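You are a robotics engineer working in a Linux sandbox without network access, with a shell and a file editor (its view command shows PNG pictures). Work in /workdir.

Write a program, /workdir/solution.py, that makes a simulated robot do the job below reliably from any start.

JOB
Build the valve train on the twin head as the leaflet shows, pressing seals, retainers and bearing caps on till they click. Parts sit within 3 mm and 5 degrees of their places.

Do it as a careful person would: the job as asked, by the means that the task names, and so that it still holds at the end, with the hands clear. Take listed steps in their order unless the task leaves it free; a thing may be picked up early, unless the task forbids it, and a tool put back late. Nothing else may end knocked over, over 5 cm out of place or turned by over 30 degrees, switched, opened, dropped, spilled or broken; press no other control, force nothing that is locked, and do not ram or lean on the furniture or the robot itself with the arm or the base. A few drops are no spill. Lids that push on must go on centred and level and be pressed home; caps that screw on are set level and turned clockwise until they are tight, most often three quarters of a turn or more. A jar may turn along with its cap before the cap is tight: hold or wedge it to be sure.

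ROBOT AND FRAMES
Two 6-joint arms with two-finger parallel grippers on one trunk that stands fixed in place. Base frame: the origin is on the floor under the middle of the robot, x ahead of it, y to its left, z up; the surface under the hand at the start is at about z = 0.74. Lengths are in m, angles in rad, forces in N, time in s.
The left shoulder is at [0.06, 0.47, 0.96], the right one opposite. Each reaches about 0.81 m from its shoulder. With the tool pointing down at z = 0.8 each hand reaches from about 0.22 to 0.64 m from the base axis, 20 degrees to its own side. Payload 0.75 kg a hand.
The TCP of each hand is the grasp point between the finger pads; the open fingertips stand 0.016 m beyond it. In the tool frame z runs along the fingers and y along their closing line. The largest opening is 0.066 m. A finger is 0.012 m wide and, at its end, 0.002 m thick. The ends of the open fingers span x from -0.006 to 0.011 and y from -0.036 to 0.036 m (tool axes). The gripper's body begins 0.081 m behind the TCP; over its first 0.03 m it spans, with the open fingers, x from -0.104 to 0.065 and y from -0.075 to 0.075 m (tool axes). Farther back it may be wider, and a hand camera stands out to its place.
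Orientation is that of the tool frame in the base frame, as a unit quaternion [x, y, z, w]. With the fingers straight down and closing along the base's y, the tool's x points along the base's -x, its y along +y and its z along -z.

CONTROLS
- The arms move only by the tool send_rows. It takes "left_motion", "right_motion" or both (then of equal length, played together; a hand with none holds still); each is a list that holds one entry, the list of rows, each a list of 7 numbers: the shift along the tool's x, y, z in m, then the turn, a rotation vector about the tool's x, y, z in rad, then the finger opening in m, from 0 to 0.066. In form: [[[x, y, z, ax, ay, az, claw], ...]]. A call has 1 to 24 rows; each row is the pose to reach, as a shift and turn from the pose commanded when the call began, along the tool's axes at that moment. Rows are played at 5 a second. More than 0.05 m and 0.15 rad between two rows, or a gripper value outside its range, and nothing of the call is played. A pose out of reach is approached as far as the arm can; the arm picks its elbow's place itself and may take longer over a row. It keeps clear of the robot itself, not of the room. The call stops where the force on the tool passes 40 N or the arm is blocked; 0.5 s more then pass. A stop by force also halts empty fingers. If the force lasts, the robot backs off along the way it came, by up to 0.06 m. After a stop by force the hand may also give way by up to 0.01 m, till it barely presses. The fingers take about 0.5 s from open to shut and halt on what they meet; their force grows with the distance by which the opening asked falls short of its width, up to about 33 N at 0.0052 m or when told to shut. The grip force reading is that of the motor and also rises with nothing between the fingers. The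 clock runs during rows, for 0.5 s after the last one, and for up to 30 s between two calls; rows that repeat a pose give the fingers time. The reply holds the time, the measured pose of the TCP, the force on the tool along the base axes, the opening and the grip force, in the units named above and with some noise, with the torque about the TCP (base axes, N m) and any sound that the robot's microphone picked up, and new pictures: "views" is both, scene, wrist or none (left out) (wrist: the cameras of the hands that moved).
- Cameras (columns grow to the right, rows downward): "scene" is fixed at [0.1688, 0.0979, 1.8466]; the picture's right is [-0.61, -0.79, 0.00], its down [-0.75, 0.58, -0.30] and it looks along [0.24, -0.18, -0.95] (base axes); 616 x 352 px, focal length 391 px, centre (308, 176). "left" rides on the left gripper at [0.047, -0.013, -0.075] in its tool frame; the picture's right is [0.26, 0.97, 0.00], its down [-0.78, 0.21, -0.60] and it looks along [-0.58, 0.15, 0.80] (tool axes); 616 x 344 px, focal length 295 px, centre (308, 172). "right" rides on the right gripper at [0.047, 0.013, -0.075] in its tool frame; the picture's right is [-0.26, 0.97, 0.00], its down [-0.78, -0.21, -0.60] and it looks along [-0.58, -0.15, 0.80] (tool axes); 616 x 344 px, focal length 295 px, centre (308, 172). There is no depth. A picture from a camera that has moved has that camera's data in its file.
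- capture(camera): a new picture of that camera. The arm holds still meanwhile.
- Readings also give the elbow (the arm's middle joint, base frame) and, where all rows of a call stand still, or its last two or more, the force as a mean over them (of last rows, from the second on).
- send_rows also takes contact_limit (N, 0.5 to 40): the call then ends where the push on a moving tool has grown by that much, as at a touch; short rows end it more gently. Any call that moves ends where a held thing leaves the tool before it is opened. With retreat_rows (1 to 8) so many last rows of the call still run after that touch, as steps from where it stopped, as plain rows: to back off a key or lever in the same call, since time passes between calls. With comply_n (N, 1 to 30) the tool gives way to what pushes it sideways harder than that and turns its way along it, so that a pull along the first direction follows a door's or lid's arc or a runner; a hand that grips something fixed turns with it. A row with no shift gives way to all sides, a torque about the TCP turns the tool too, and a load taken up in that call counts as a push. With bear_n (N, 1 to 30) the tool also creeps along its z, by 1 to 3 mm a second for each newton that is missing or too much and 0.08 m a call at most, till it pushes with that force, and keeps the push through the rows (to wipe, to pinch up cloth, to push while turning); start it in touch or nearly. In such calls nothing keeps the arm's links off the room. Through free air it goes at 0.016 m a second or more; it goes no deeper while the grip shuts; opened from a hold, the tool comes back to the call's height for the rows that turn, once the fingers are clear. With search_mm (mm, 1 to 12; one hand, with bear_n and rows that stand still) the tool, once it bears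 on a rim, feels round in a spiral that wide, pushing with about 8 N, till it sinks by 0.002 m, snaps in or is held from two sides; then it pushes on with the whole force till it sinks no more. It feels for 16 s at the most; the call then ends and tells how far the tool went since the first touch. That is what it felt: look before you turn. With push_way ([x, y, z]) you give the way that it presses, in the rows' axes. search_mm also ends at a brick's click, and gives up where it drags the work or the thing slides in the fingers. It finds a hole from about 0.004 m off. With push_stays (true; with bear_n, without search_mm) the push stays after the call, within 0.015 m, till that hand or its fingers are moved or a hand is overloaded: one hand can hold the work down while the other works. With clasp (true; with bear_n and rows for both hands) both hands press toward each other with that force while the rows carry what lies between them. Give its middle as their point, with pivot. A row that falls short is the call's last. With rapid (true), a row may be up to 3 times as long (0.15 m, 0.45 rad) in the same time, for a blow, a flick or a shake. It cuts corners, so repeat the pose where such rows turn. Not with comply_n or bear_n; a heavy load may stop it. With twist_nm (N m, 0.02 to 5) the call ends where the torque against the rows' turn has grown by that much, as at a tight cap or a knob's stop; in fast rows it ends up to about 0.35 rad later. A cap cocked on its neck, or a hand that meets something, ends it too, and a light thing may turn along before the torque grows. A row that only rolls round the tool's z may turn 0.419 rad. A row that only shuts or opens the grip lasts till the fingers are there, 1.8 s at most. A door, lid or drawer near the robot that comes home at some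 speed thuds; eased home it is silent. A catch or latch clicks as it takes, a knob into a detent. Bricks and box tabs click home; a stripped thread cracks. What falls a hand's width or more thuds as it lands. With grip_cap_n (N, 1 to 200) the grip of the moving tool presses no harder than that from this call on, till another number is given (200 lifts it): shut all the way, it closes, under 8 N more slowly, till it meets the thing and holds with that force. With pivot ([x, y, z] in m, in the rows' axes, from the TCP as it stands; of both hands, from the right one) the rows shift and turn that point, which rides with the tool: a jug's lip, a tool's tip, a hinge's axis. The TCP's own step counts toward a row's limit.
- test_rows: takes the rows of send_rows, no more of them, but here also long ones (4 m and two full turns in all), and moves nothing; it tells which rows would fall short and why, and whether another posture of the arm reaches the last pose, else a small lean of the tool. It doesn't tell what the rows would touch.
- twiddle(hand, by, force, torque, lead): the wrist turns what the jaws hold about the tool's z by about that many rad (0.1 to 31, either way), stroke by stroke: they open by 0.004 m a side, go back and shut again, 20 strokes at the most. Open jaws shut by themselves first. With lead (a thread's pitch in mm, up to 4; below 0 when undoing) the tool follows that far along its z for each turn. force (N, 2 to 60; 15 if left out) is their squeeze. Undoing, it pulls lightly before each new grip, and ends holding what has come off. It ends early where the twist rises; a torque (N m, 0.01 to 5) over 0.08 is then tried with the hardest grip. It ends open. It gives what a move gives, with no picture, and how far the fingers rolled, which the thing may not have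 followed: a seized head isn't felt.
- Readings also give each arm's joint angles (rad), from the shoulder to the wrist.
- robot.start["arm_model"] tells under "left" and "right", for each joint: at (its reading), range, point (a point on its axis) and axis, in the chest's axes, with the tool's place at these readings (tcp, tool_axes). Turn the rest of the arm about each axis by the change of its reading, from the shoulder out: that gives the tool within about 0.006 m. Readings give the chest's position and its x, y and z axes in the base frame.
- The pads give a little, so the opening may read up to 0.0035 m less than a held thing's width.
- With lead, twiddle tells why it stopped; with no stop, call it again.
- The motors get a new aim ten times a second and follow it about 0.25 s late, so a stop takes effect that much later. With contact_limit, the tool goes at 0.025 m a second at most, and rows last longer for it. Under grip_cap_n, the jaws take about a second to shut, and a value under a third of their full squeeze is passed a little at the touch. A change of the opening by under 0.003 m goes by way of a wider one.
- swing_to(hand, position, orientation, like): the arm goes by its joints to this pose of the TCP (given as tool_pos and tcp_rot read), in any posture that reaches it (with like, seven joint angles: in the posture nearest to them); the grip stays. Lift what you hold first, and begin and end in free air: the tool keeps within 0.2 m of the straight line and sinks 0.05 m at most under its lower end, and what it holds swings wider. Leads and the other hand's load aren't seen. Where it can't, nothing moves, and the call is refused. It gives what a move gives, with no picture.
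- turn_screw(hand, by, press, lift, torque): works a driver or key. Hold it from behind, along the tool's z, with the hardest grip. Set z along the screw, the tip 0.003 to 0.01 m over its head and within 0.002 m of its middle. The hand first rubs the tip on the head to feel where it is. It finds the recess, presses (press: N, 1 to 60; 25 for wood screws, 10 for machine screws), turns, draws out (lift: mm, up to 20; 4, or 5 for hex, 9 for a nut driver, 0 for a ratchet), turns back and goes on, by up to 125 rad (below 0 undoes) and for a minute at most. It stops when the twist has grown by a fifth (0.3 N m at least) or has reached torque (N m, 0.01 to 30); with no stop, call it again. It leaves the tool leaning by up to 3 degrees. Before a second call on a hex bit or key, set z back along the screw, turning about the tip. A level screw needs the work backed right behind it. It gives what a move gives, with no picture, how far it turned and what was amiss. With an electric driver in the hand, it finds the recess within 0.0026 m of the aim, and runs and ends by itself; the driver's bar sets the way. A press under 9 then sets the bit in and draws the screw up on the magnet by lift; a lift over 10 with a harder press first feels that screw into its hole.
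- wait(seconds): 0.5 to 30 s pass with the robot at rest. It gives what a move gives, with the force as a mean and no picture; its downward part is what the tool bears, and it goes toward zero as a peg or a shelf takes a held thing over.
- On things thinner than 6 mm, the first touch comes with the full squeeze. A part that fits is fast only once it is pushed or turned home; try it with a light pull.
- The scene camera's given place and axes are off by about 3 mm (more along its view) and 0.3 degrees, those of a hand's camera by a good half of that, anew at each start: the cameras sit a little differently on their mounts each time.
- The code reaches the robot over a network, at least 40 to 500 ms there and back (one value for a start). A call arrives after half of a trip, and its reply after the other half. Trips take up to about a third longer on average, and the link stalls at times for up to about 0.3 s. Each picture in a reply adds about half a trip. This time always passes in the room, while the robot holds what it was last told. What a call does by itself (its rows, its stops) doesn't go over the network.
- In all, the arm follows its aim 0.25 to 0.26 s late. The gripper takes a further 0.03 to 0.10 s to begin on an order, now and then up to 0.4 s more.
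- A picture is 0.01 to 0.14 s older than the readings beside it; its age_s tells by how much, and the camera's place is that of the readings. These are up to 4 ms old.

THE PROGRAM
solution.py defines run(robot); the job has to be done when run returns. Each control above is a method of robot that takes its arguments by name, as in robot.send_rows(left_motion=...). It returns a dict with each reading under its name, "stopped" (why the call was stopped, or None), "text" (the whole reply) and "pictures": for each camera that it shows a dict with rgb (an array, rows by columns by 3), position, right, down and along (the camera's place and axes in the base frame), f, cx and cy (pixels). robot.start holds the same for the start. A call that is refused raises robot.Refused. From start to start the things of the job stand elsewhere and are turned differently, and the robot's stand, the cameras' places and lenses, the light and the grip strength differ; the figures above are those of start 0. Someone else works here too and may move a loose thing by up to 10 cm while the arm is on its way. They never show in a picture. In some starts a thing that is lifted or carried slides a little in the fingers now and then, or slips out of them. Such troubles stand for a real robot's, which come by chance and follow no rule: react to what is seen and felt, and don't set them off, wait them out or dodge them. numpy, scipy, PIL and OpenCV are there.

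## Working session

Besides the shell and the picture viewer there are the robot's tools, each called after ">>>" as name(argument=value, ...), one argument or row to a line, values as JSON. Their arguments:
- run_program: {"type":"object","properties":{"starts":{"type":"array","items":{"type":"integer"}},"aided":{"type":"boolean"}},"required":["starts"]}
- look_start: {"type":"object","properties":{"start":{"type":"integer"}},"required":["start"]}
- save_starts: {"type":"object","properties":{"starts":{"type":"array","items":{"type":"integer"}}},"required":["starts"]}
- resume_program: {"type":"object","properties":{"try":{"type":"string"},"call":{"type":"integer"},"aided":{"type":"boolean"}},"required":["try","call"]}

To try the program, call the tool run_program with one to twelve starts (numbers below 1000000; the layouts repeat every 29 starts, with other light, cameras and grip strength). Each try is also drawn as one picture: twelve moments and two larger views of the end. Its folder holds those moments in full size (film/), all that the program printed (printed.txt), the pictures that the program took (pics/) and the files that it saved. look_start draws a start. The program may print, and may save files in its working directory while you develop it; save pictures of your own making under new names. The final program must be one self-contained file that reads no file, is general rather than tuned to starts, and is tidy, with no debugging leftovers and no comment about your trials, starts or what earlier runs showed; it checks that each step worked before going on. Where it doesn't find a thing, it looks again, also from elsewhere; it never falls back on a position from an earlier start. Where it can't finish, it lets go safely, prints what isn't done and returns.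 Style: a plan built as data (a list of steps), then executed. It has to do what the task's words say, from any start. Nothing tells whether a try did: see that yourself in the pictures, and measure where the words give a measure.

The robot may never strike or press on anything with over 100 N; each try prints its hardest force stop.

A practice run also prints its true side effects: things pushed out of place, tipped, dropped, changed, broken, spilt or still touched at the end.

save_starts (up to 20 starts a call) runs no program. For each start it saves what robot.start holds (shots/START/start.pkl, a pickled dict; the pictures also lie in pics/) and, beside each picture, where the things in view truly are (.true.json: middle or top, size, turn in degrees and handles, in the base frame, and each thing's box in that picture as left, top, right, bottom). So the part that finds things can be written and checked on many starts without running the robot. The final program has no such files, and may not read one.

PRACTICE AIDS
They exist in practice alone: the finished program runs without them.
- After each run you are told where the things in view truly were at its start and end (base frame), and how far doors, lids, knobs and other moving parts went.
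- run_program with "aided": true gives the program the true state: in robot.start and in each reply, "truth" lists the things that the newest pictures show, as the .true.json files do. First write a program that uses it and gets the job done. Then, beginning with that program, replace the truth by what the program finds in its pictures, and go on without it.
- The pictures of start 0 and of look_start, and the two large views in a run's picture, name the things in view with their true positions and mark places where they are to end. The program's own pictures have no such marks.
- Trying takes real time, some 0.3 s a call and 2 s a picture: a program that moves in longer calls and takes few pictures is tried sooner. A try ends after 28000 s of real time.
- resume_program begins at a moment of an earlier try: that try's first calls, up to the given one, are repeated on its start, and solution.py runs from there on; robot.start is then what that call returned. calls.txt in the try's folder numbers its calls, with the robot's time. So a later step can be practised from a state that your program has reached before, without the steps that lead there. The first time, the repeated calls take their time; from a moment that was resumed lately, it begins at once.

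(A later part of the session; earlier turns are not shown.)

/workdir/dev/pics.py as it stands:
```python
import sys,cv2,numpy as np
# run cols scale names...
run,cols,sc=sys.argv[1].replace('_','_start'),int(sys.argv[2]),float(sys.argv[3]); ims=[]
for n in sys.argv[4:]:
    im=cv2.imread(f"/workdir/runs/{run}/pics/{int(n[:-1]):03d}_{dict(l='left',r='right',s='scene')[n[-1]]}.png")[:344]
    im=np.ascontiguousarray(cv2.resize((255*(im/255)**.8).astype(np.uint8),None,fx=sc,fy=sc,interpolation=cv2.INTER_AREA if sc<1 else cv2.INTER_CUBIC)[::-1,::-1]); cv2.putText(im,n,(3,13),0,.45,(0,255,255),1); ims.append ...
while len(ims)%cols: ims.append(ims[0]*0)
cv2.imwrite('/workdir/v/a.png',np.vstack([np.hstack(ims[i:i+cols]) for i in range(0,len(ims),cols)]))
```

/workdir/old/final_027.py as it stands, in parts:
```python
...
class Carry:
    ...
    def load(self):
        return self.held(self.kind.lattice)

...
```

```bash
cd /workdir; export OMP_NUM_THREADS=1; python - <<'E'
import glob,json,numpy as np
for f in sorted(glob.glob('/workdir/runs/028_start146/pics/*_[lr]*.json')):
    n=int(f.split('/')[-1][:3])
    if 17<n<260:
        j=json.load(open(f)); print(f.split('/')[-1][:5],np.round(j['position'],3),np.round(j['along'],2))
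E
cat src/e_space.py
```

```text
021_r [ 0.28  -0.115  0.896] [-0.32  0.57 -0.75]
023_r [ 0.274 -0.107  0.848] [-0.31  0.57 -0.76]
029_r [ 0.381 -0.058  0.962] [ 0.56  0.31 -0.77]
031_r [ 0.382 -0.055  0.95 ] [ 0.56  0.31 -0.77]
048_r [0.276 0.029 0.89 ] [ 0.51  0.56 -0.65]
050_r [0.287 0.04  0.841] [ 0.51  0.55 -0.66]
060_r [ 0.375 -0.108  0.951] [ 0.65  0.39 -0.65]
061_r [ 0.372 -0.108  0.938] [ 0.65  0.41 -0.64]
082_r [ 0.282 -0.172  0.897] [-0.32  0.58 -0.75]
084_r [ 0.274 -0.164  0.848] [-0.31  0.57 -0.76]
091_r [ 0.38  -0.141  0.96 ] [ 0.57  0.31 -0.76]
092_r [ 0.384 -0.138  0.947] [ 0.54  0.28 -0.79]
116_l [0.32  0.211 0.892] [-0.68 -0.15 -0.72]
117_l [0.305 0.211 0.843] [-0.67 -0.14 -0.72]
123_l [0.396 0.051 0.964] [ 0.48 -0.33 -0.81]
126_l [0.302 0.211 0.89 ] [-0.63 -0.14 -0.76]
133_l [0.316 0.209 0.893] [-0.68 -0.14 -0.72]
134_l [0.307 0.206 0.845] [-0.68 -0.15 -0.72]
141_l [0.395 0.052 0.965] [ 0.48 -0.34 -0.81]
143_l [0.302 0.209 0.889] [-0.64 -0.14 -0.76]
150_l [0.316 0.212 0.893] [-0.69 -0.14 -0.71]
151_l [0.307 0.207 0.843] [-0.68 -0.15 -0.72]
160_l [0.394 0.051 0.963] [ 0.48 -0.34 -0.81]
162_l [0.302 0.21  0.89 ] [-0.64 -0.13 -0.76]
169_l [0.317 0.211 0.892] [-0.68 -0.14 -0.72]
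170_l [0.307 0.212 0.844] [-0.67 -0.15 -0.72]
178_l [0.394 0.053 0.955] [ 0.46 -0.31 -0.83]
180_l [0.301 0.209 0.892] [-0.63 -0.13 -0.76]
187_l [0.318 0.21  0.893] [-0.68 -0.14 -0.72]
188_l [0.308 0.207 0.845] [-0.67 -0.15 -0.72]
193_l [0.395 0.051 0.962] [ 0.47 -0.32 -0.82]
196_l [0.302 0.211 0.892] [-0.63 -0.14 -0.76]
202_l [0.317 0.212 0.893] [-0.68 -0.15 -0.72]
203_l [0.307 0.21  0.846] [-0.67 -0.14 -0.72]
209_l [0.395 0.052 0.962] [ 0.47 -0.33 -0.82]
211_l [0.303 0.21  0.89 ] [-0.64 -0.14 -0.76]
218_l [0.318 0.21  0.892] [-0.68 -0.15 -0.72]
219_l [0.308 0.21  0.845] [-0.67 -0.14 -0.73]
225_l [0.396 0.051 0.962] [ 0.48 -0.33 -0.81]
228_l [0.3   0.212 0.888] [-0.64 -0.14 -0.76]
234_l [0.317 0.209 0.893] [-0.69 -0.14 -0.71]
235_l [0.305 0.211 0.844] [-0.67 -0.15 -0.72]
242_l [0.396 0.052 0.963] [ 0.48 -0.33 -0.81]
244_l [0.301 0.21  0.89 ] [-0.63 -0.14 -0.76]
251_l [0.318 0.209 0.892] [-0.68 -0.14 -0.72]
252_l [0.304 0.209 0.842] [-0.68 -0.15 -0.72]
257_l [0.394 0.052 0.962] [ 0.48 -0.33 -0.82]
259_l [0.301 0.211 0.888] [-0.64 -0.14 -0.75]


# ---------------------------------------------------------------- room for the hand, and ways to grip

PAD = np.array([3.5 * MM, 0, TIP - 4 * MM])


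def finger_points():
    """Points on a finger's skin, y counted outward from its half of the opening."""
    points = []
    for back in (0, 3, 6, 10, 14, 19, 25, 32, 40, 50, 62, 74):
        far, near = -1.4 - 0.36 * back, 8.35 + 0.2 * back + min(max(back - 45, 0) * 0.6, 9)
        inner, outer = 0.1 * back, min(2 + 0.44 * back, 30)
        points += [(x, y, 16.3 - back) for x in np.linspace(far, near, 3 + back // 20) for y in (inner, outer)]
    return np.array(points)


FINGER = finger_points()
# The gripper's rail, its edges, the mount behind it and the wrist as balls: x, y, z and radius in the tool frame.
BODY = MM * np.array([(0, y, -96, 15) for y in range(-60, 61, 20)]
                     + [(x, y, -86, 5) for x in (-13, 13) for y in range(-70, 71, 14)]
                     + [(x, y, -100, 5) for x in (-13, 17) for y in (-70, 70)]
                     + [(-45, 0, -118, 20), (-86, 0, -116, 25), (0, 0, -135, 36), (0, 0, -185, 40)]
                     + [(x, y, -103 + 0.45 * (x + 82), 6) for x in (-97, -68) for y in (-15, 15)])
CAMERA = {"left": MM * np.array([(53, -14, -84, 12), (33, -12, -87, 6)]),
          "right": MM * np.array([(53, 14, -84, 12), (33, 12, -87, 6)])}
NO_WAY = math.inf
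UPRIGHT = 55 * DEG
# The burden up to which a shoulder lifts a large part with ease.
LIFTABLE = 0.485
HEADINGS = np.arange(16) * math.pi / 8


def both_fingers(gap):
    return np.vstack([on_finger(FINGER, side, gap) for side in (1, -1)]) * MM


def clearance(points, radii, bodies):
    """The least room between the bodies and each set of balls (sets, balls, 3)."""
    flat = points.reshape(-1, 3)
    room = np.full(len(flat), 0.06)
    radii = np.broadcast_to(radii, points.shape[:2]).ravel()
    for shape, pose in bodies:
        local, (low, high) = pose.inv(flat), shape.bounds
        near = np.maximum(low - local, local - high).max(1) < radii + 0.03
        if near.any():
            room[near] = np.minimum(room[near], shape.distance(local[near]) - radii[near])
    return room.reshape(points.shape[:2]).min(1)


def body_room(arm, tools, bodies):
    body = np.vstack([BODY, CAMERA[arm.hand]])
    balls = np.array([tool(body[:, :3]) for tool in tools])
    return np.minimum(clearance(balls, body[:, 3], bodies), (balls[..., 2] - body[:, 3]).min(1) - TABLE - 3 * MM)


def finger_room(tools, gap, bodies):
    fingers = both_fingers(gap)
    points = np.array([tool(fingers) for tool in tools])
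    return np.minimum(clearance(points, 0, bodies), 3 * (points[..., 2].min(1) - TABLE) + 10 * MM)


def crowding(room, least, ample):
    """A cost that is nothing with ample room and endless with less than the least."""
    return np.where(room < least, NO_WAY, 3 * np.clip((ample - room) / (ample - least), 0, 1) ** 2)


def strain(arm, tool):
    """How awkward a pose is for the arm."""
    q = arm.joints_for(tool)
    if (q < LOWEST).any() or (q > HIGHEST).any():
        return NO_WAY
    excess = np.array([(0.85 - q[2]) / 0.3, (0.6 - q[4]) / 0.3, (q[2] - 2.4) / 0.3, (q[4] - 1.85) / 0.25,
                       (abs(q[3]) - 1) / 0.8, (abs(q[5]) - 2.2) / 0.6])
    return (np.maximum(excess, 0) ** 2).sum() + 0.3 * abs(q[3]) + 0.15 * abs(q[5])


def burden(arm, tool):
    """The lever on which the shoulder bears the arm and a heavy part."""
    wrist, tip = (norm((tool(point) - SHOULDERS[arm.hand])[:2]) for point in (-WRIST * EZ, PAD))
    return 0.62 * wrist + 0.38 * tip


def reach_costs(arm, tools, gap, bodies, rise=0.05, cramped=False):
    """What it costs to have the tool at each pose, and to come down to it from so far above."""
    margin = -1 * MM if cramped else 1 * MM
    costs = np.array([strain(arm, tool) for tool in tools])
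    usable = [i for i in np.flatnonzero(costs < NO_WAY) if strain(arm, tools[i].shifted(rise * EZ)) < NO_WAY]
    result = np.full(len(tools), NO_WAY)
    if usable:
        chosen = [tools[i] for i in usable]
        result[usable] = (costs[usable] + crowding(finger_room(chosen, gap, bodies), margin, 7 * MM)
                          + crowding(body_room(arm, chosen, bodies), 2 * margin + 3 * MM, 20 * MM))
    return result


def lowest_tip(tool):
    """The lower of the fingertips' two corners, in the tool's frame."""
    return min(np.array([FAR_TIP, NEAR_TIP]) * MM, key=lambda corner: tool(corner)[2])


def over_table(tool, gap, floor=TABLE):
    """The tool's pose, raised as far as its fingertips need to clear the floor."""
    lowest = tool(lowest_tip(tool))[2] - abs(tool.r[2, 1]) * (gap / 2 + 2 * MM)
    return tool.shifted(max(floor + 1 * MM - lowest, 0) * EZ)


class Grip:
    """How a part is held: the fingers lean by tilt toward an azimuth of the part's frame.

    In a cramped place they open less, and may come at a slant to the side; the part lines up as they close.
    """

    def __init__(self, kind, azimuth, tilt, slant=0.0, cramped=False):
        self.azimuth, self.tilt, self.cramped = azimuth, wrap(tilt), cramped
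        self.width = kind.width(azimuth)
        self.opening = min(self.width + (9 if cramped else 14) * MM, OPEN)
        self.parting = min(self.width + 6 * MM, OPEN)
        tool = Pose(r=leaning(azimuth, tilt)) @ Pose(-PAD)
        upright = abs(self.tilt) < UPRIGHT
        self.tool = tool.shifted(kind.tips - tool(lowest_tip(tool))[2] * EZ if upright else kind.middle)
        slanted = self.tool.nudged(np.r_[0, 0, 0, about_z(azimuth) @ EX * slant], self.tool(PAD))
        self.approach = slanted.shifted(-abs(slant) * self.width / 4 * EZ * upright)

    def grasp(self, pose):
        """The tool's pose for taking a part that has this pose."""
        return over_table(pose @ self.approach, self.opening)


class Move:
    """One carry of a part by one arm, to a seat or (seat None) to a spot on the table."""

    def __init__(self, cost=NO_WAY, arm=None, part=None, grip=None, source=None, target=None, seat=None):
        self.cost, self.arm, self.part, self.grip = cost, arm, part, grip
        self.source, self.target, self.seat = source, target, seat


def by_cost(moves):
    return min(moves, key=lambda move: move.cost, default=Move())


def resting(kind, x, y, heading, lean=0.0, floor=TABLE):
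    """The pose of a part with its middle over (x, y) that just touches the floor."""
    r = about_z(heading) @ about_y(lean)
    half = kind.size / 2
    return Pose(np.array([x, y, floor + abs(r[2, 2]) * half[2] + abs(r[2, 0]) * half[0]]) - r @ kind.middle, r)


class Planner:
    """Chooses arms, grips and stops on the table for the world as it stands."""

    TILTS = np.array([-37, -25, -12, 4, 13, 20, 26, 32, 40, 48]) * DEG
    DETOUR = 7.0

    def __init__(self, arms, world):
        self.arms, self.world = arms, world
        self.known = {}

    def cheapest(self, arm, poses, grip, gap, bodies):
        """Of the poses of a part so gripped, the easiest in which the fingers pinch nothing else. Shuns past failures."""
        if norm((poses[0].p - SHOULDERS[arm.hand])[:2]) > 0.80:
            return NO_WAY, None
        tools = [grip.grasp(pose) for pose in poses]
        costs = reach_costs(arm, tools, gap, bodies, cramped=grip.cramped)
        usable = np.flatnonzero(costs < NO_WAY)
        if len(usable):
            costs[usable[finger_room([tools[i] for i in usable], grip.width, bodies) < -1.5 * MM]] = NO_WAY
        for failed in self.world.failed_grips:
            if norm(failed(PAD) - tools[0](PAD)) < 0.02:
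                costs += [4 * math.exp(-(norm(tool.step_from(failed)[3:]) / (25 * DEG)) ** 2) for tool in tools]
        return costs.min(), poses[costs.argmin()]

    def grips(self, part, cramped):
        """The grips that suit the way a part lies, each with the poses of the part that it may start from."""
        kind = part.kind
        spins = np.arange(72) * 5 * DEG if cramped and kind.round else kind.spins
        spun = [part.pose @ level(0, 0, 0, spin) for spin in spins]
        sides = (0,) if kind.round else [a * DEG for a in kind.widths if a < 180 or len(kind.spins) == 1]
        if part.lean < UPRIGHT:
            ways = [(side, tilt, spun) for side in sides for tilt in self.TILTS[not cramped:]]
        elif part.lean > 150 * DEG:
            ways = [(side, math.pi + tilt * DEG, spun) for side in sides for tilt in (-40, -32, 35, 45, 52)]
        else:
            ways = []
            for pose, side in itertools.product([part.pose] + [part.pose @ kind.end_for_end] * (kind is SPRING), (1, -1)):
                axis = pose.r[:, 2]
                lean = side * angle_between(axis, EZ)
                source = Pose(pose.p, about_z(math.atan2(side * axis[1], side * axis[0])) @ about_y(lean))
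                ways += [(0, lean + tilt * DEG, [source]) for tilt in (-42, -35, -27, -12, 4, 18, 32, 40, 47)]
        slants = np.array([-20, -14, -7, 0, 7, 14, 20]) * DEG if cramped and not kind.large else [0]
        return [(Grip(kind, side, tilt, slant, cramped), poses) for side, tilt, poses in ways for slant in slants]

    def pickups(self, part, original=None, cramped=False):
        bodies = self.world.obstacles(without=original or part)
        moves, aloft = [], Pose((0, 0, 2))
        for arm, (grip, poses) in itertools.product(self.arms, self.grips(part, cramped)):
            if body_room(arm, [aloft @ grip.tool], [(part.kind.shape, aloft)])[0] > 5 * MM:
                cost, source = self.cheapest(arm, poses, grip, grip.opening, bodies)
                if cost < NO_WAY:
                    tool = grip.grasp(source)
                    cost += 4 * abs(tool.r[2, 1]) + 30 * max(burden(arm, tool) - LIFTABLE, 0) * part.kind.large
                    moves.append(Move(cost, arm, part, grip, source))
        return moves

    def seating(self, pickup, seat):
        arm, grip, kind = pickup.arm, pickup.grip, pickup.part.kind
        if not 0 <= grip.tilt < UPRIGHT or grip.azimuth % math.pi:
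            return Move()
        key = (arm, seat, grip.azimuth, grip.tilt)
            poses = [self.world.head @ seat @ level(0, 0, 0, spin) for spin in kind.spins]
            short = max(kind.floor + 2 * MM - kind.tips[2], 0) * EZ
            cost, pose = self.cheapest(arm, [pose.shifted(short) for pose in poses], grip, grip.parting,
                                       self.world.obstacles(without=pickup.part))
            self.known[key] = cost, pose and pose.shifted(-short)
        cost, target = self.known[key]
        cost += pickup.cost + (grip.tilt / (22 * DEG)) ** 4
        return Move(cost, arm, pickup.part, grip, pickup.source, target, seat)

    def onward(self, part, original, seats):
        """What it would still cost to seat a part from where it is to be put down."""
        pickups = self.pickups(part, original)
        if part.lean < UPRIGHT:
            return by_cost(self.seating(pickup, seat) for pickup in pickups for seat in seats).cost
        return 20 + min((p.cost for p in pickups if abs(p.grip.tilt) < UPRIGHT), default=NO_WAY)

    @staticmethod
    def setdown(grip):
        """The lean at which a part so held can be let go, and the lean at which it then comes to rest."""
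        rest = 0 if abs(grip.tilt) < 66 * DEG else math.copysign(math.pi / 2, grip.tilt)
        return grip.tilt - np.clip(grip.tilt - rest, -42 * DEG, 48 * DEG), rest

    def staging(self, part, seats, away_from=None):
        """The best carry to a free spot on the table from which the part is nearer to being seated."""
        kind, best = part.kind, Move()
        bodies = self.world.obstacles(without=part)
        pickups = self.pickups(part) or self.pickups(part, cramped=True)
        pickups = sorted(pickups, key=lambda move: move.cost + 2 * min(abs(move.grip.tilt), 1.4) ** 2)[:5]
        spots, onward = self.world.free_spots(part, away_from), {}
        for (rank, (x, y, headings)), pickup in itertools.product(enumerate(spots), pickups):
            if rank >= 9 and best.cost < self.DETOUR + 2:
                break
            lean, rest = self.setdown(pickup.grip)
            poses = [resting(kind, x, y, heading, lean) for heading in headings]
            tools = [over_table(pose @ pickup.grip.tool, 0) for pose in poses]
            costs = pickup.cost + reach_costs(pickup.arm, tools, pickup.grip.opening, bodies)
            costs += 20 * abs(lean - rest) + abs(pickup.grip.tilt - lean)
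            for i in np.argsort(costs)[:1 if kind.round and not rest else 6]:
                if costs[i] + (20 if rest else 0) < best.cost:
                    key = (x, y, rest, headings[i] if rest or not kind.round else 0)
                    if key not in onward:
                        onward[key] = self.onward(Part(kind, resting(kind, x, y, key[3], rest)), part, seats) if seats else 0
                    if costs[i] + onward[key] < best.cost:
                        best = Move(costs[i] + onward[key], pickup.arm, part, pickup.grip, pickup.source, poses[i])
        return best

    def clearing(self, part, seats):
        """A carry that takes the nearest neighbour out of a part's way, if it is its neighbours that hinder."""
        def gap(other):
            return other.kind.shape.distance(other.pose.inv(part.middle[None]))[0]

        neighbours = sorted((other for other in self.world.parts if other is not part and gap(other) < 0.1), key=gap)
        cleared = copy.copy(self.world)
        cleared.parts = [other for other in cleared.parts if other not in neighbours]
        if neighbours and Planner(self.arms, cleared).easiest([part], seats).cost < NO_WAY:
            for other in neighbours:
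                move = self.staging(other, [], away_from=part)
                if move.cost < NO_WAY:
                    return move
        return Move()

    def rescue(self, kind):
        """A carry that fetches a part from where it would be walled in once the seats of this kind are filled."""
        world, later = self.world, copy.copy(self.world)
        later.parts = []
        later.seated = world.seated + [(kind, seat) for seat in world.free_seats(kind)]
        for part in world.parts:
            if HEAD.distance(world.head.inv(part.middle[None]))[0] < 0.1 and not Planner(self.arms, later).pickups(part):
                seats = world.free_seats(part.kind)
                move = self.easiest([part], seats) if part.kind is kind else self.staging(part, seats)
                if move.cost < NO_WAY:
                    return move
        return Move()

    def easiest(self, parts, seats):
        """Shares the parts out over the seats, and returns the easiest carry that this calls for."""
        table = [[by_cost(self.seating(pickup, seat) for pickup in pickups) for seat in seats]
                 for pickups in map(self.pickups, parts)]
        costs = np.array([[min(move.cost, self.DETOUR) - 3 * self.world.belief(part) for move in row]
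                          for part, row in zip(parts, table)])
        for i, j in sorted(zip(*linear_sum_assignment(costs)), key=lambda pair: costs[pair]):
            move = table[i][j]
            if move.cost >= self.DETOUR:
                staged = self.staging(parts[i], [seats[j]])
                move = staged if staged.cost + 3 < move.cost else move
            if move.cost < NO_WAY:
                return move
        return Move()

    def next_move(self, kind):
        parts, seats = self.world.loose(kind), self.world.free_seats(kind)
        for way in (lambda: self.rescue(kind), lambda: self.easiest(parts, seats),
                    lambda: by_cost(self.clearing(part, seats) for part in parts)):
            move = way()
            if move.cost < NO_WAY:
                return move
        return None
```

```bash
cd /workdir; export OMP_NUM_THREADS=1; python dev/pics.py 028_146 3 1 116l 117l 123l 126l 141l 160l 178l 193l 209l; cat src/d_arm.py | sed -n 1,235p
```

```text
# ---------------------------------------------------------------- the arms

UPPER_ARM, ELBOW_OFFSET, FOREARM, WRIST = 0.3058, 0.1956, 0.3002, 0.1997
SHOULDERS = {"left": np.array([0.06, 0.47, 0.96]), "right": np.array([0.06, -0.47, 0.96])}
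DOWN = np.diag([-1.0, 1, -1])
LOWEST = np.array([-2.9, -0.75, 0.55, -2.3, 0.22, -2.95])
HIGHEST = np.array([2.9, 1.205, 3.0, 2.3, 2.12, 2.95])
# The least turn of each joint that is worth taking up its friction for.
TAKE_UP = np.array([1, 2.5, 2.5, 2, 2, 2]) * 1e-3
# How far off each of the three shifts and three turns may stay in a careful step.
SLACK = np.r_[np.array([0.25, 0.25, 0.8]) * MM, np.array([1, 1, 2]) * DEG]
# How far off the readings may be: joint zeros, bending under weight, the shoulder's place, the camera's aim.
ERROR_SPREAD = np.r_[np.array([1.5, 0.6, 0.8, 3, 2.5, 2.5, 0.5, 0.5, 0.5]) * DEG, [1.0 * MM] * 3, [0.15 * DEG] * 3]


def forward(hand, q):
    """The tool's pose for the angles of waist, shoulder, elbow, forearm roll, wrist and tool roll."""
    waist = about_z(q[0])
    forearm = waist @ about_y(q[1] + q[2])
    tool = forearm @ about_z(q[3]) @ about_y(q[4]) @ about_z(q[5])
    elbow = SHOULDERS[hand] + UPPER_ARM * (waist @ about_y(q[1] + ELBOW_OFFSET))[:, 2]
    return Pose(elbow + FOREARM * forearm[:, 2] + WRIST * tool[:, 2], tool)


def inverse(hand, pose):
    x, y, z = pose.p - WRIST * pose.r[:, 2] - SHOULDERS[hand]
    waist, out = math.atan2(y, x), math.hypot(x, y)
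    bend = math.acos(max(-1, min(1, (out ** 2 + z ** 2 - UPPER_ARM ** 2 - FOREARM ** 2) / (2 * UPPER_ARM * FOREARM))))
    upper = math.atan2(out, z) - math.atan2(FOREARM * math.sin(bend), UPPER_ARM + FOREARM * math.cos(bend))
    m = (about_z(waist) @ about_y(upper + bend)).T @ pose.r
    return np.array([waist, upper - ELBOW_OFFSET, bend + ELBOW_OFFSET, math.atan2(m[1, 2], m[0, 2]),
                     math.acos(max(-1, min(1, m[2, 2]))), math.atan2(m[2, 1], -m[2, 0])])


def joint_errors(q, errors):
    upper, fore = math.sin(q[1] + ELBOW_OFFSET), math.sin(q[1] + q[2])
    loads = np.array([0, (upper + fore) / 2 - 0.8, fore - 0.9, 0, math.sin(q[1] + q[2] + q[4] * math.cos(q[3])), 0])
    return errors[:6] + loads * errors[[6, 6, 7, 7, 8, 8]]


def true_pose(hand, q, errors):
    pose = forward(hand, q + joint_errors(q, errors))
    return Pose(pose.p + errors[9:12], pose.r @ turn(errors[12:]))


def dead_band(q):
    """How far below and above a joint's angle its aim may lie without moving it, by weight and friction."""
    out = UPPER_ARM * math.sin(q[1] + ELBOW_OFFSET) + FOREARM * math.sin(q[1] + q[2])
    middle = np.array([0, 7.5 - 60 * out, -7, 0, -2, 0]) * 1e-3
    half = np.array([2.4, 31 * max(out, 0.1), 5, 3, 4, 3]) * 1e-3
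    return np.array([middle - half, middle + half])


def jacobian(hand, q, point):
    """The shift of a point of the tool, and the tool's turn, for a turn of each joint."""
    here = forward(hand, q) @ Pose(point)
    return np.array([(forward(hand, q + step) @ Pose(point)).step_from(here) for step in np.eye(6) * 1e-4]).T / 1e-4


def leaning(azimuth, tilt):
    """The tool's turn when it points down and its tips lean out toward the azimuth."""
    return about_z(azimuth) @ about_y(-tilt) @ DOWN


class Arm:
    """One arm: what it reads, what it was last told, and how its readings err."""

    def __init__(self, robot, hand):
        self.robot, self.hand = robot, hand
        self.errors = np.zeros(len(ERROR_SPREAD))
        self.mount = find_mount(robot.start, hand)
        self.mat = MAT_COLOUR
        self.claw = OPEN
        self.clicked = False
        self.read(robot.start)
        self.aim, self.adrift = self.q, True

    def read(self, reply):
        self.reply = reply
        self.q = inverse(self.hand, tool_pose(reply, self.hand))
        self.gap, self.force = reply[self.hand + "_finger_gap"], np.array(reply[self.hand + "_wrist_force"])
        for sound in re.findall("snap|click|pop", " ".join(re.findall("heard:.*", reply["text"]))):
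            self.clicked = sound != "pop"

    @property
    def pose(self):
        return self.pose_at(self.q)

    def pose_at(self, q):
        return true_pose(self.hand, q, self.errors)

    def joints_for(self, pose):
        q = inverse(self.hand, Pose(pose.p - self.errors[9:12], pose.r @ turn(-self.errors[12:])))
        return q - joint_errors(q - self.errors[:6], self.errors)

    def miss(self, goal, point):
        """How far a point of the tool is from where the goal has it."""
        return goal(point) - self.pose(point)

    def anchor(self):
        """In free air: gives the arm an aim that is known exactly, after the robot chose one of its own."""
        if self.adrift:
            aim = self.q + dead_band(self.q).mean(0)
            pose = forward(self.hand, aim)
            with suppress(self.robot.Refused):
                self.played(aim, self.robot.swing_to(
                    hand=self.hand, position=pose.p.tolist(), orientation=Rotation.from_matrix(pose.r).as_quat().tolist(),
                    like=list(self.reply[self.hand + "_joint angles"])))
                self.adrift = bool(self.reply["stopped"])

    def aims_for(self, path, careful=False):
        """The aims that lead the joints along the path. careful: takes up the friction slowly, as it is now."""
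        aims, last, play = [], self.q, self.aim - self.q
        for q in path:
            low, high = dead_band(q)
            if careful:
                low, high = np.minimum(low, play), np.maximum(high, play)
            play = np.clip(play + (high - low) * (q - last) / TAKE_UP * (0.4 if careful else 1), low, high)
            aims.append(q + play)
            last = q
        return aims

    def paced(self, aims):
        """The aims, with more of them between those that lie too far apart for one row."""
        done, ahead = [self.aim], list(aims)
        while ahead:
            step = forward(self.hand, ahead[0]).step_from(forward(self.hand, done[-1]))
            if norm(step[:3]) > 0.049 or norm(step[3:]) > 0.147:
                ahead.insert(0, (done[-1] + ahead[0]) / 2)
            else:
                done.append(ahead.pop(0))
        return done[1:] or done

    def rows_for(self, aims):
        back = forward(self.hand, self.aim).inv
        steps = [back @ forward(self.hand, aim) for aim in aims]
        return [[[*step.p.tolist(), *turn_of(step.r).tolist(), float(self.claw)] for step in steps]]

    def played(self, aim, reply, own_way=False):
        """Books a call's outcome. Where the robot chose its own way, its aim is guessed from the readings."""
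        self.read(reply)
        if reply["stopped"]:
            self.aim, self.adrift = self.q, True
        elif own_way or "out of reach" in reply["text"]:
            self.aim, self.adrift = self.q + dead_band(self.q)[1], True
        else:
            self.aim = aim

    def play(self, aims, rest=0, look=False, **options):
        """Plays aims, then rests so many rows. Returns why it stopped, if it did."""
        return play_together({self: aims}, rest, look, **options)

    def run(self, path, rest=0, look=False, **options):
        return self.play(self.aims_for(path), rest, look, **options)

    def look(self):
        """The hand camera's picture: that of the last reply, if it has one."""
        if self.hand not in (self.reply.get("pictures") or {}):
            self.play([], look=True)
        view = View(self.reply["pictures"][self.hand])
        view.arm, view.q, view.pose = self, self.q, self.pose @ self.mount
        cover_fingers(view, self.mount, self.gap)
        view.balance(self.mat)
        self.mat = view.mat
        return view

    def grip(self, claw, **options):
        self.claw = min(max(claw, 0), OPEN)
        return self.play([], rest=1, **options)

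    def straight(self, goal, step=0.025):
        """Joint angles along the straight way to the goal."""
        start = self.pose
        way = goal.step_from(start)
        count = math.ceil(max(norm(way[:3]) / step, norm(way[3:]) / 0.1, 0.1))
        return [self.joints_for(start.nudged(way * (i + 1) / count)) for i in range(count)]

    def sweep(self, start, end):
        """Joint angles evenly from start to end, as few as the rows allow."""
        places = [forward(self.hand, start + (end - start) * i / 6) for i in range(7)]
        steps = [b.step_from(a) for a, b in zip(places, places[1:])]
        count = math.ceil(6 * max(max(norm(s[:3]) / 0.042, norm(s[3:]) / 0.13, 0.01) for s in steps))
        return [start + (end - start) * (i + 1) / count for i in range(count)]

    def steer(self, goal, point, slack=SLACK):
        """One careful step of a point of the tool toward the goal. The shoulder, which has much friction, only sinks."""
        miss = (goal @ Pose(point)).step_from(self.pose @ Pose(point)) * (0.8, 0.8, 1, 0.8, 0.8, 0.8)
        levers = jacobian(self.hand, self.q, point) / slack[:, None]
        for shoulder in (0.01, 1e-5):
            ease = np.diag(1 / np.array([0.01, shoulder, 0.01, 0.006, 0.012, 0.015]))
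            step = np.linalg.lstsq(np.vstack([levers, ease]), np.r_[miss / slack, np.zeros(6)], rcond=None)[0]
            if step[1] > 0:
                break
        return self.play(self.aims_for([self.q + step], careful=True), rest=2)

    def settle(self, goal, point):
        """Steers a point of the tool down to the goal. Returns how far it stays above."""
        for _ in range(4):
            miss = self.miss(goal, point)
            if norm(miss[:2]) > 1.3 * MM or miss[2] < -1 * MM:
                self.steer(goal, point)
        return -self.miss(goal, point)[2]

    def push(self, point, depth):
        """Aims so much deeper that a point of the tool presses harder straight down."""
        lever = -jacobian(self.hand, self.q, point)[2]
        return self.play([self.aim + lever * depth / (lever @ lever)])

    def ease(self):
        """Takes back what the arm presses with, without moving it."""
        return self.play([self.q + dead_band(self.q).mean(0)])


def play_together(aims, rest=0, look=False, **options):
    """Plays each arm's aims in the same calls. Returns why they stopped, if they did."""
    ahead = {arm: arm.paced(way) for arm, way in aims.items()}
    ahead = {arm: way + way[-1:] * rest for arm, way in ahead.items()}
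    robot = next(iter(aims)).robot
    while any(ahead.values()):
        ahead = {arm: arm.paced(way) for arm, way in ahead.items()}
        count = min(max(map(len, ahead.values())), 24)
        chunks = {arm: (way + way[-1:] * count)[:count] for arm, way in ahead.items()}
        ahead = {arm: way[count:] for arm, way in ahead.items()}
        rows = {arm.hand + "_motion": arm.rows_for(chunk) for arm, chunk in chunks.items()}
        try:
            reply = robot.send_rows(**rows, **options, **({"views": "wrist"} if look and not any(ahead.values()) else {}))
        except robot.Refused as refusal:
            raise Mishap(f"a move was refused ({refusal})") from refusal
        for arm, chunk in chunks.items():
            arm.played(chunk[-1], reply, "bear_n" in options)
        if reply["stopped"] or "robot's body" in reply["text"]:
            return reply["stopped"] or "the robot is in the way"
    return None
```

View /workdir/v/a.png

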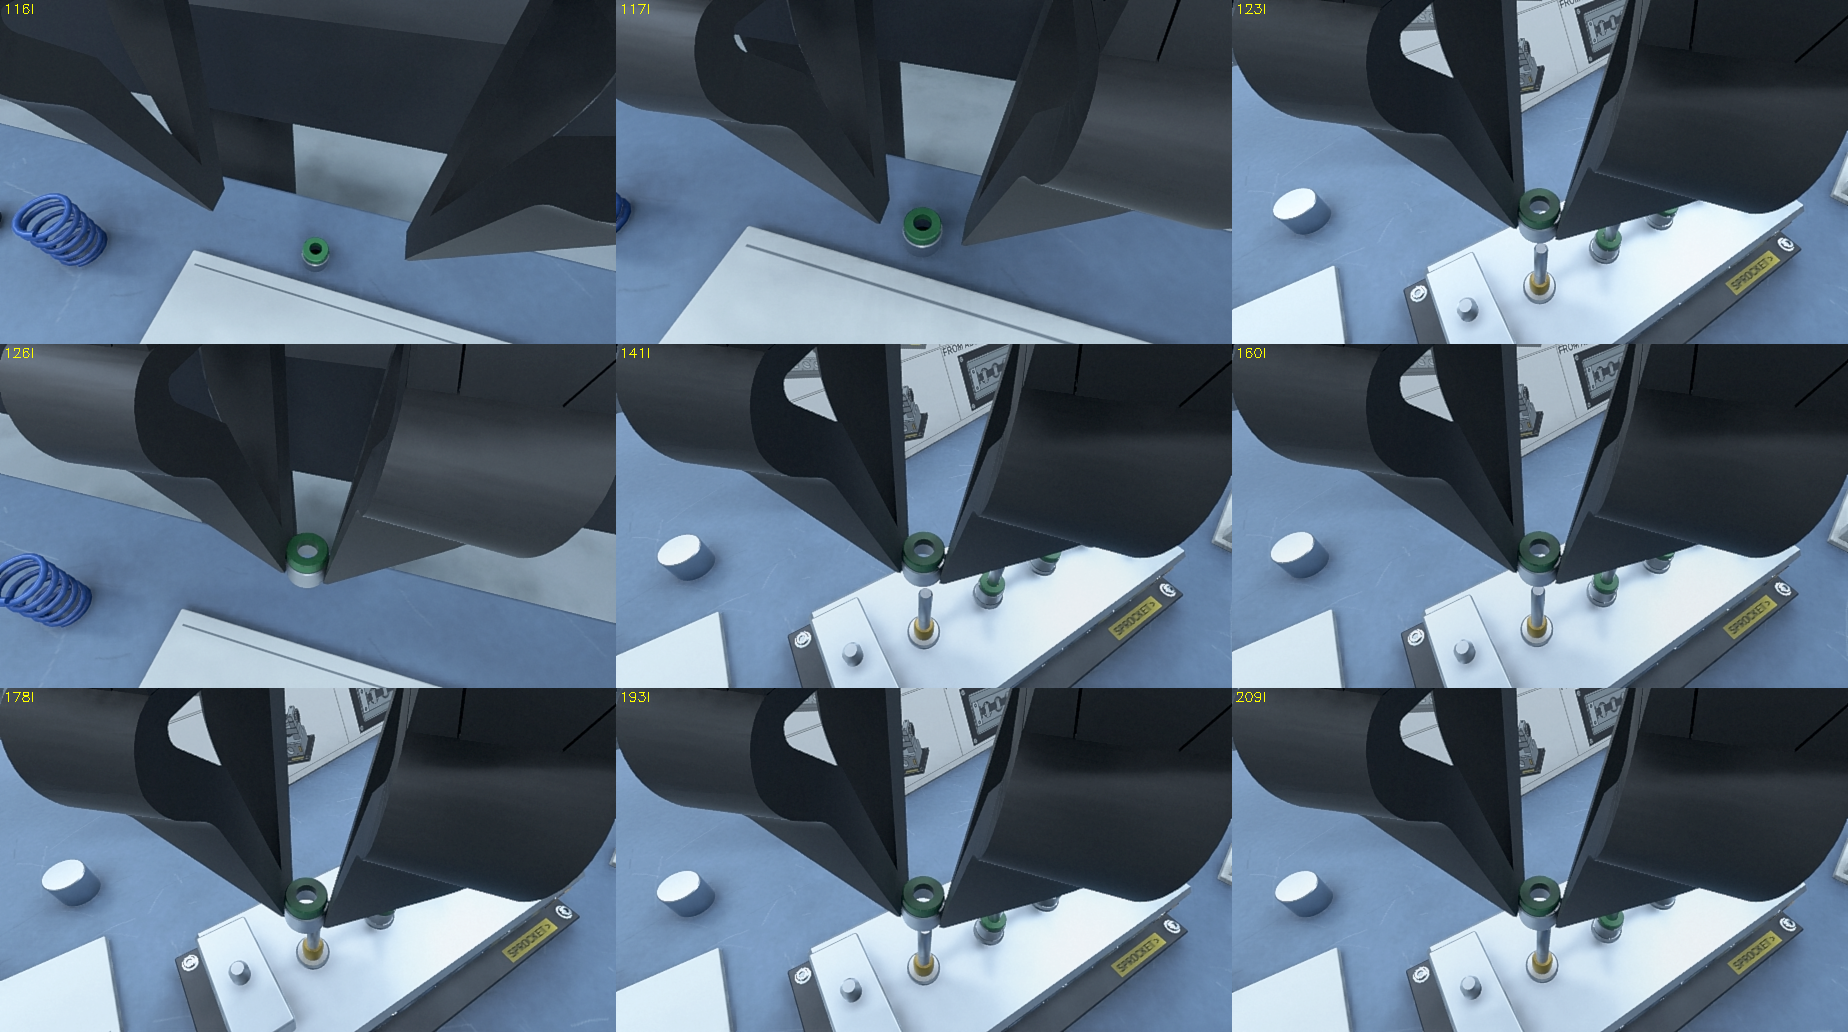

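```bash
cd /workdir; export OMP_NUM_THREADS=1; sed -n 228,295p src/c_things.py; sed -n 1,35p src/a_base.py | grep -n class -A2; sed -n 18,110p src/i_place.py; cat dev/nt.sh; cat dev/x3.py | head -60
```

```text
        self.tips = np.array(tips) * MM
        self.seats = [Pose(np.array(seat) * MM) for seat in seats]
        self.entry, self.gate, self.home, self.floor = (np.array([entry, gate, home, floor]) - seats[0][2]) * MM

    def width(self, azimuth):
        """How wide it is for fingers that lean toward this azimuth of its own frame."""
        return MM * (self.widths if self.round else self.widths[round(azimuth / DEG) % 360])


def on_stems(z):
    return [(x, 0, z) for x in STEMS]


HEAD = head_shape()
BOARD = Looks(board_shape(), white, plain, 6, None, 2)
REST = Looks(rest_shape(), grey, plain, 6, None, 2)
LEAFLET = Looks(leaflet_shape(), grey, plain, 1, None, 2)
WIRE = Looks(wire_shape(), coil, wire_edges, 18)
SHAFT, LOBES = (Looks(camshaft_shape(lobed), black, lightened, 0) for lobed in (False, True))
SEAL = Kind("stem seal", (seal_shape(), rubber, rubber_edges, 12, seal_skin()), 14, (0, 0, 2.5), on_stems(65),
            entry=STEM_TIP, gate=STEM_TIP, home=71, floor=63.5, click=True)
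SPRING = Kind("valve spring", (spring_shape(), coil, coil_edges, 18), 23.6, (0, 0, 21), on_stems(62),
              entry=STEM_TIP, gate=78, home=70, floor=63.5,
              closer=[(WIRE, [level(0, 0, 0, angle * DEG) for angle in range(0, 360, 60)])])
RETAINER = Kind("spring retainer", (retainer_shape(), black, lightened, 11), 24, (0, 0, 4.3), on_stems(95),
                entry=STEM_TIP, gate=STEM_TIP, home=102, floor=97.5, click=True)
HOUSING = Kind("cam housing", (housing_shape(), grey, plain, 21, None, 2), {0: 52, 180: 52}, (0, 0, 5), [(0, 0, HOUSING_FOOT)],
               entry=STEM_TIP, gate=DOWEL_TOP, home=HOUSING_FOOT + 4, floor=63.5)
TAPPET = Kind("tappet", (tappet_shape(), metal, plain, 24), 30, (0, 0, 14.5), on_stems(86),
              entry=STEM_TIP, gate=HOUSING_TOP, home=97, floor=HOUSING_TOP + 1)
CAMSHAFT = Kind("camshaft", (camshaft_shape(), black, lightened, 0, camshaft_skin(), 1), {0: 16, 180: 16}, (1, 0, -4.5),
                [(0, 0, AXLE)], entry=AXLE + 14, gate=AXLE + 12, home=AXLE + 6, floor=111,
                closer=[(SHAFT, [level(x * MM, 0, 0) for x in (0, -5, 5, -10, 10, -15, 15)]),
                        (LOBES, [Pose(r=about_x(angle * DEG)) for angle in range(0, 360, 12)]),
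                        (LOBES, [Pose(r=about_x(angle * DEG)) for angle in (0, -4, 4)])])
CAP = Kind("bearing cap", (cap_shape(), metal, plain, 18, None, 2), {0: 52, 90: 20, 180: 52, 270: 20}, (0, 0, 5),
           [(end * 98.2, 0, AXLE) for end in (1, -1)],
           entry=AXLE + 8, gate=AXLE + 6.3, home=AXLE + 4.5, floor=AXLE, click=True)


class Part:
    """A loose part, where it was last seen."""

    def __init__(self, kind, pose, score=1.0):
        self.kind, self.pose, self.score = kind, pose, score

    @property
    def middle(self):
        return self.pose(self.kind.middle)

    @property
    def lean(self):
        return angle_between(self.pose.r[:, 2], EZ)

    @property
    def askew(self):
        """Whether it is propped up, resting neither on an end nor on its side."""
        return abs(math.remainder(self.lean, math.pi / 2)) > 4 * DEG

    def like(self, other):
        """Of the poses that the part's symmetry makes the same, the one nearest to the other."""
        kind, pose = self.kind, self.pose
        if kind is SPRING and pose.r[:, 2] @ other.r[:, 2] < 0:
            pose = pose @ kind.end_for_end
        if kind.round or (kind is CAMSHAFT and pose.r[:, 0] @ other.r[:, 0] > 0):
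            axis = EZ if kind.round else EX
            return Pose(pose.p, turn_between(other.r @ axis, pose.r @ axis) @ other.r)
        return max((pose @ level(0, 0, 0, spin) for spin in kind.spins), key=lambda p: p.r[:, 0] @ other.r[:, 0])
28:class Mishap(Exception):
29-    """Something did not go as planned."""
30-
--
32:class Astray(Mishap):
33-    """A part is not where it was taken to be."""
34-
# Ways to look at a thing: where it is in the camera's frame, and the tool's tilts, the best one first.
Sight = namedtuple("Sight", "place tilts")
CLOSE = Sight((0, 0, 0.24), (-25, -5, 15))
WIDE = Sight((0, -0.08, 0.33), (-25, -5, 15))
SLANTING = Sight((0, 0, 0.21), (10, 0, 20))


def mirrored(arm, x, y, z, azimuth, tilt):
    side = 1 if arm.hand == "left" else -1
    return Pose((x, side * y, z), leaning(side * azimuth * DEG, tilt * DEG))


def lifted(arm, q, height):
    """The posture q with the tool raised to at least that height, and drawn in if the arm needs that."""
    pose, shoulder, raised = arm.pose_at(q), SHOULDERS[arm.hand], q.copy()
    if pose.p[2] < height:
        wrist = pose.p + (height - pose.p[2]) * EZ - WRIST * pose.r[:, 2] - shoulder
        wrist[:2] *= min(math.sqrt(max(0.59 ** 2 - wrist[2] ** 2, 0.1)) / norm(wrist[:2]), 1)
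        raised[1:3] = within_limits(arm, Pose(shoulder + wrist + WRIST * pose.r[:, 2], pose.r))[1:3]
        raised[4] = min(q[4] + (q - raised)[1:3].sum() * math.cos(q[3]), HIGHEST[4])
    return raised


def within_limits(arm, pose):
    return np.clip(arm.joints_for(pose), LOWEST, HIGHEST)


class Workplace:
    """The arms, and what they know of the table."""

    def __init__(self, robot):
        self.arms = [Arm(robot, hand) for hand in HANDS]
        self.world = World()
        self.surveys = 0

    def travel(self, arm, goal, load=None, without=None, look=False):
        """Goes to the goal by the lowest way that clears everything. load: points of what is held."""
        arm.anchor()
        bodies, end = self.world.obstacles(without), within_limits(arm, goal)
        points = both_fingers(max(arm.claw, arm.gap))[::3]
        points = points if load is None else np.vstack([points, load])
        ways = []
        for height in np.r_[0, np.arange(0.84, 1.07, 0.035)]:
            corners = [arm.q, lifted(arm, arm.q, height), lifted(arm, end, height), end]
            path = [q for a, b in zip(corners, corners[1:]) if norm(b - a) > 1e-3 for q in arm.sweep(a, b)] or [end]
            fine = [arm.q] + [a + (b - a) * s for a, b in zip([arm.q] + path, path) for s in (0.34, 0.67, 1)]
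            tools = [arm.pose_at(q) for q in fine]
            moved = np.array([tool(points) for tool in tools])
            room = np.minimum(np.minimum(clearance(moved, 0, bodies), body_room(arm, tools, bodies)),
                              moved[..., 2].min(1) - HEADROOM + 22 * MM)
            away = [np.linalg.norm(moved[:, 0, :2] - moved[i, 0, :2], axis=1) for i in (0, -1)]
            needed = np.minimum(np.minimum(room[0] + away[0] / 4, room[-1] + away[1] / 4) - 3 * MM, 22 * MM)
            ways.append(((room - needed).min(), path))
            if (room >= needed).all():
                break
        path = max(ways, key=lambda way: way[0])[1]
        note("travel", arm.hand, height, len(path), (room - needed).min() / MM)
        if arm.run(path, rest=int(look), look=look):
            raise Mishap("the arm was stopped on its way")

    def park(self, but=None):
        for arm in self.arms:
            if arm is not but and norm(arm.pose.p - mirrored(arm, *PARKED).p) > 0.05:
                self.travel(arm, mirrored(arm, *PARKED))

    def stand_clear(self):
        for _ in range(3):
            with suppress(Mishap):
                return self.park()

    def both_to(self, place, look=False):
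        for arm in self.arms:
            arm.anchor()
        paths = {arm: arm.sweep(arm.q, within_limits(arm, mirrored(arm, *place))) for arm in self.arms}
        play_together({arm: arm.aims_for(path) for arm, path in paths.items()}, 1, look)

    def survey(self):
        """Both hands look over the whole table, each time from other places."""
        if self.world.head:
            self.park()
        views = []
        for place in np.add(SURVEY, VARIANTS[self.surveys % len(VARIANTS)]):
            self.both_to(place, look=True)
            views += [arm.look() for arm in self.arms]
        self.both_to(PARKED)
        self.surveys += 1
        return views

    def get_bearings(self):
        """Finds the head, learns from it how the arms err, and finds all that lies about."""
        world, views, sightings = self.world, [], []
        while min(sum(s.arm is arm for s in sightings) for arm in self.arms) < 2:
            if self.surveys == len(VARIANTS):
#!/bin/sh
# run from to [pattern]
awk -v a=$2 -v b=$3 '{n=substr($1,2)+0} n>=a && n<=b' /workdir/runs/$(echo $1 | sed 's/_/_start/')/notes.txt | grep -E "${4:-.}" | sed -E 's/ +/ /g; s/\[ /[/g; s/ [0-9]+s\]/]/' | cut -c1-${5:-170}

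import pickle,sys,time
SPY=None
U6=np.array([MM]*3+[DEG]*3)
def brief(p): return '%.2f(%.0f,%.0f,%.0f|%.0f)'%(p.score,*(p.middle-(0,0,TABLE))/MM,p.lean/DEG)
def fmt(a):
    with np.printoptions(precision=1,suppress=True,linewidth=200): return ' '.join(str(round(float(x),2) if isinstance(x,(float,np.floating)) else x).replace('\n','') for x in a)
def note(*a):
    if SPY: print(f'[{SPY.n} {SPY.t:.0f}s]',fmt(a),file=SPY.f,flush=True)
def shape_name(s): return next(n for n,v in globals().items() if n.isupper() and (v is s or getattr(v,'shape',None) is s))
def mark(view,what,pose,blockers=()):
    if SPY:
        B=[(what.shape,pose)] if isinstance(what,Looks) else [(s,pose@p) for s,p in what]
        pk=lambda B:[(shape_name(s),p.p,p.r) for s,p in B]
        SPY.marks.append((SPY.n,view.arm.hand,view.pose.p,view.pose.r,view.mat,pk(B),pk(blockers)))
class Spy:
    """dev only: logs every call"""
    def __init__(s,robot):
        s.r=robot; s.start=robot.start; s.Refused=robot.Refused; s.n=0; s.marks=[]; s.lf=open('log.pks','wb'); s.keep('start',{},robot.start); s.f=open('notes.txt','w')
    def keep(s,name,kw,r):
        q={k:v for k,v in r.items() if k!='pictures'}; q['pictures']={c:{k:v for k,v in p.items() if k!='rgb'} for c,p in (r.get('pictures') or {}).items()}
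        pickle.dump((name,kw,q),s.lf); s.lf.flush(); s.t=r.get('time',0)
    def __getattr__(s,name):
        def call(**kw):
            try: r=getattr(s.r,name)(**kw)
            except s.Refused as e: note('  REFUSED',name,str(e)[:300]); raise
            s.n+=1; s.keep(name,kw,r)
            x=[l for l in r['text'].split('\n') if not l.startswith(('left_','right_','chest','time','taken','stops so')) and 'joints allow' not in l and l.strip()]
            if x or r.get('stopped'): note('  !',r.get('stopped'),' / '.join(x)[:300])
            return r
        return call
def spied(run):
    def wrapped(robot):
        global SPY
        SPY=Spy(robot); init=Workplace.__init__
        def keep(s,r): init(s,r); SPY.place=s
        Workplace.__init__=keep
        try: run(SPY)
        finally:
            note('cpu',time.process_time()); w=SPY.place.world
            pickle.dump(dict(marks=SPY.marks,errors=[a.errors for a in SPY.place.arms],head=w.head and (w.head.p,w.head.r),fixtures=[(shape_name(s),p.p,p.r) for s,p in w.fixtures]),open('marks.pkl','wb'))
    return wrapped
```

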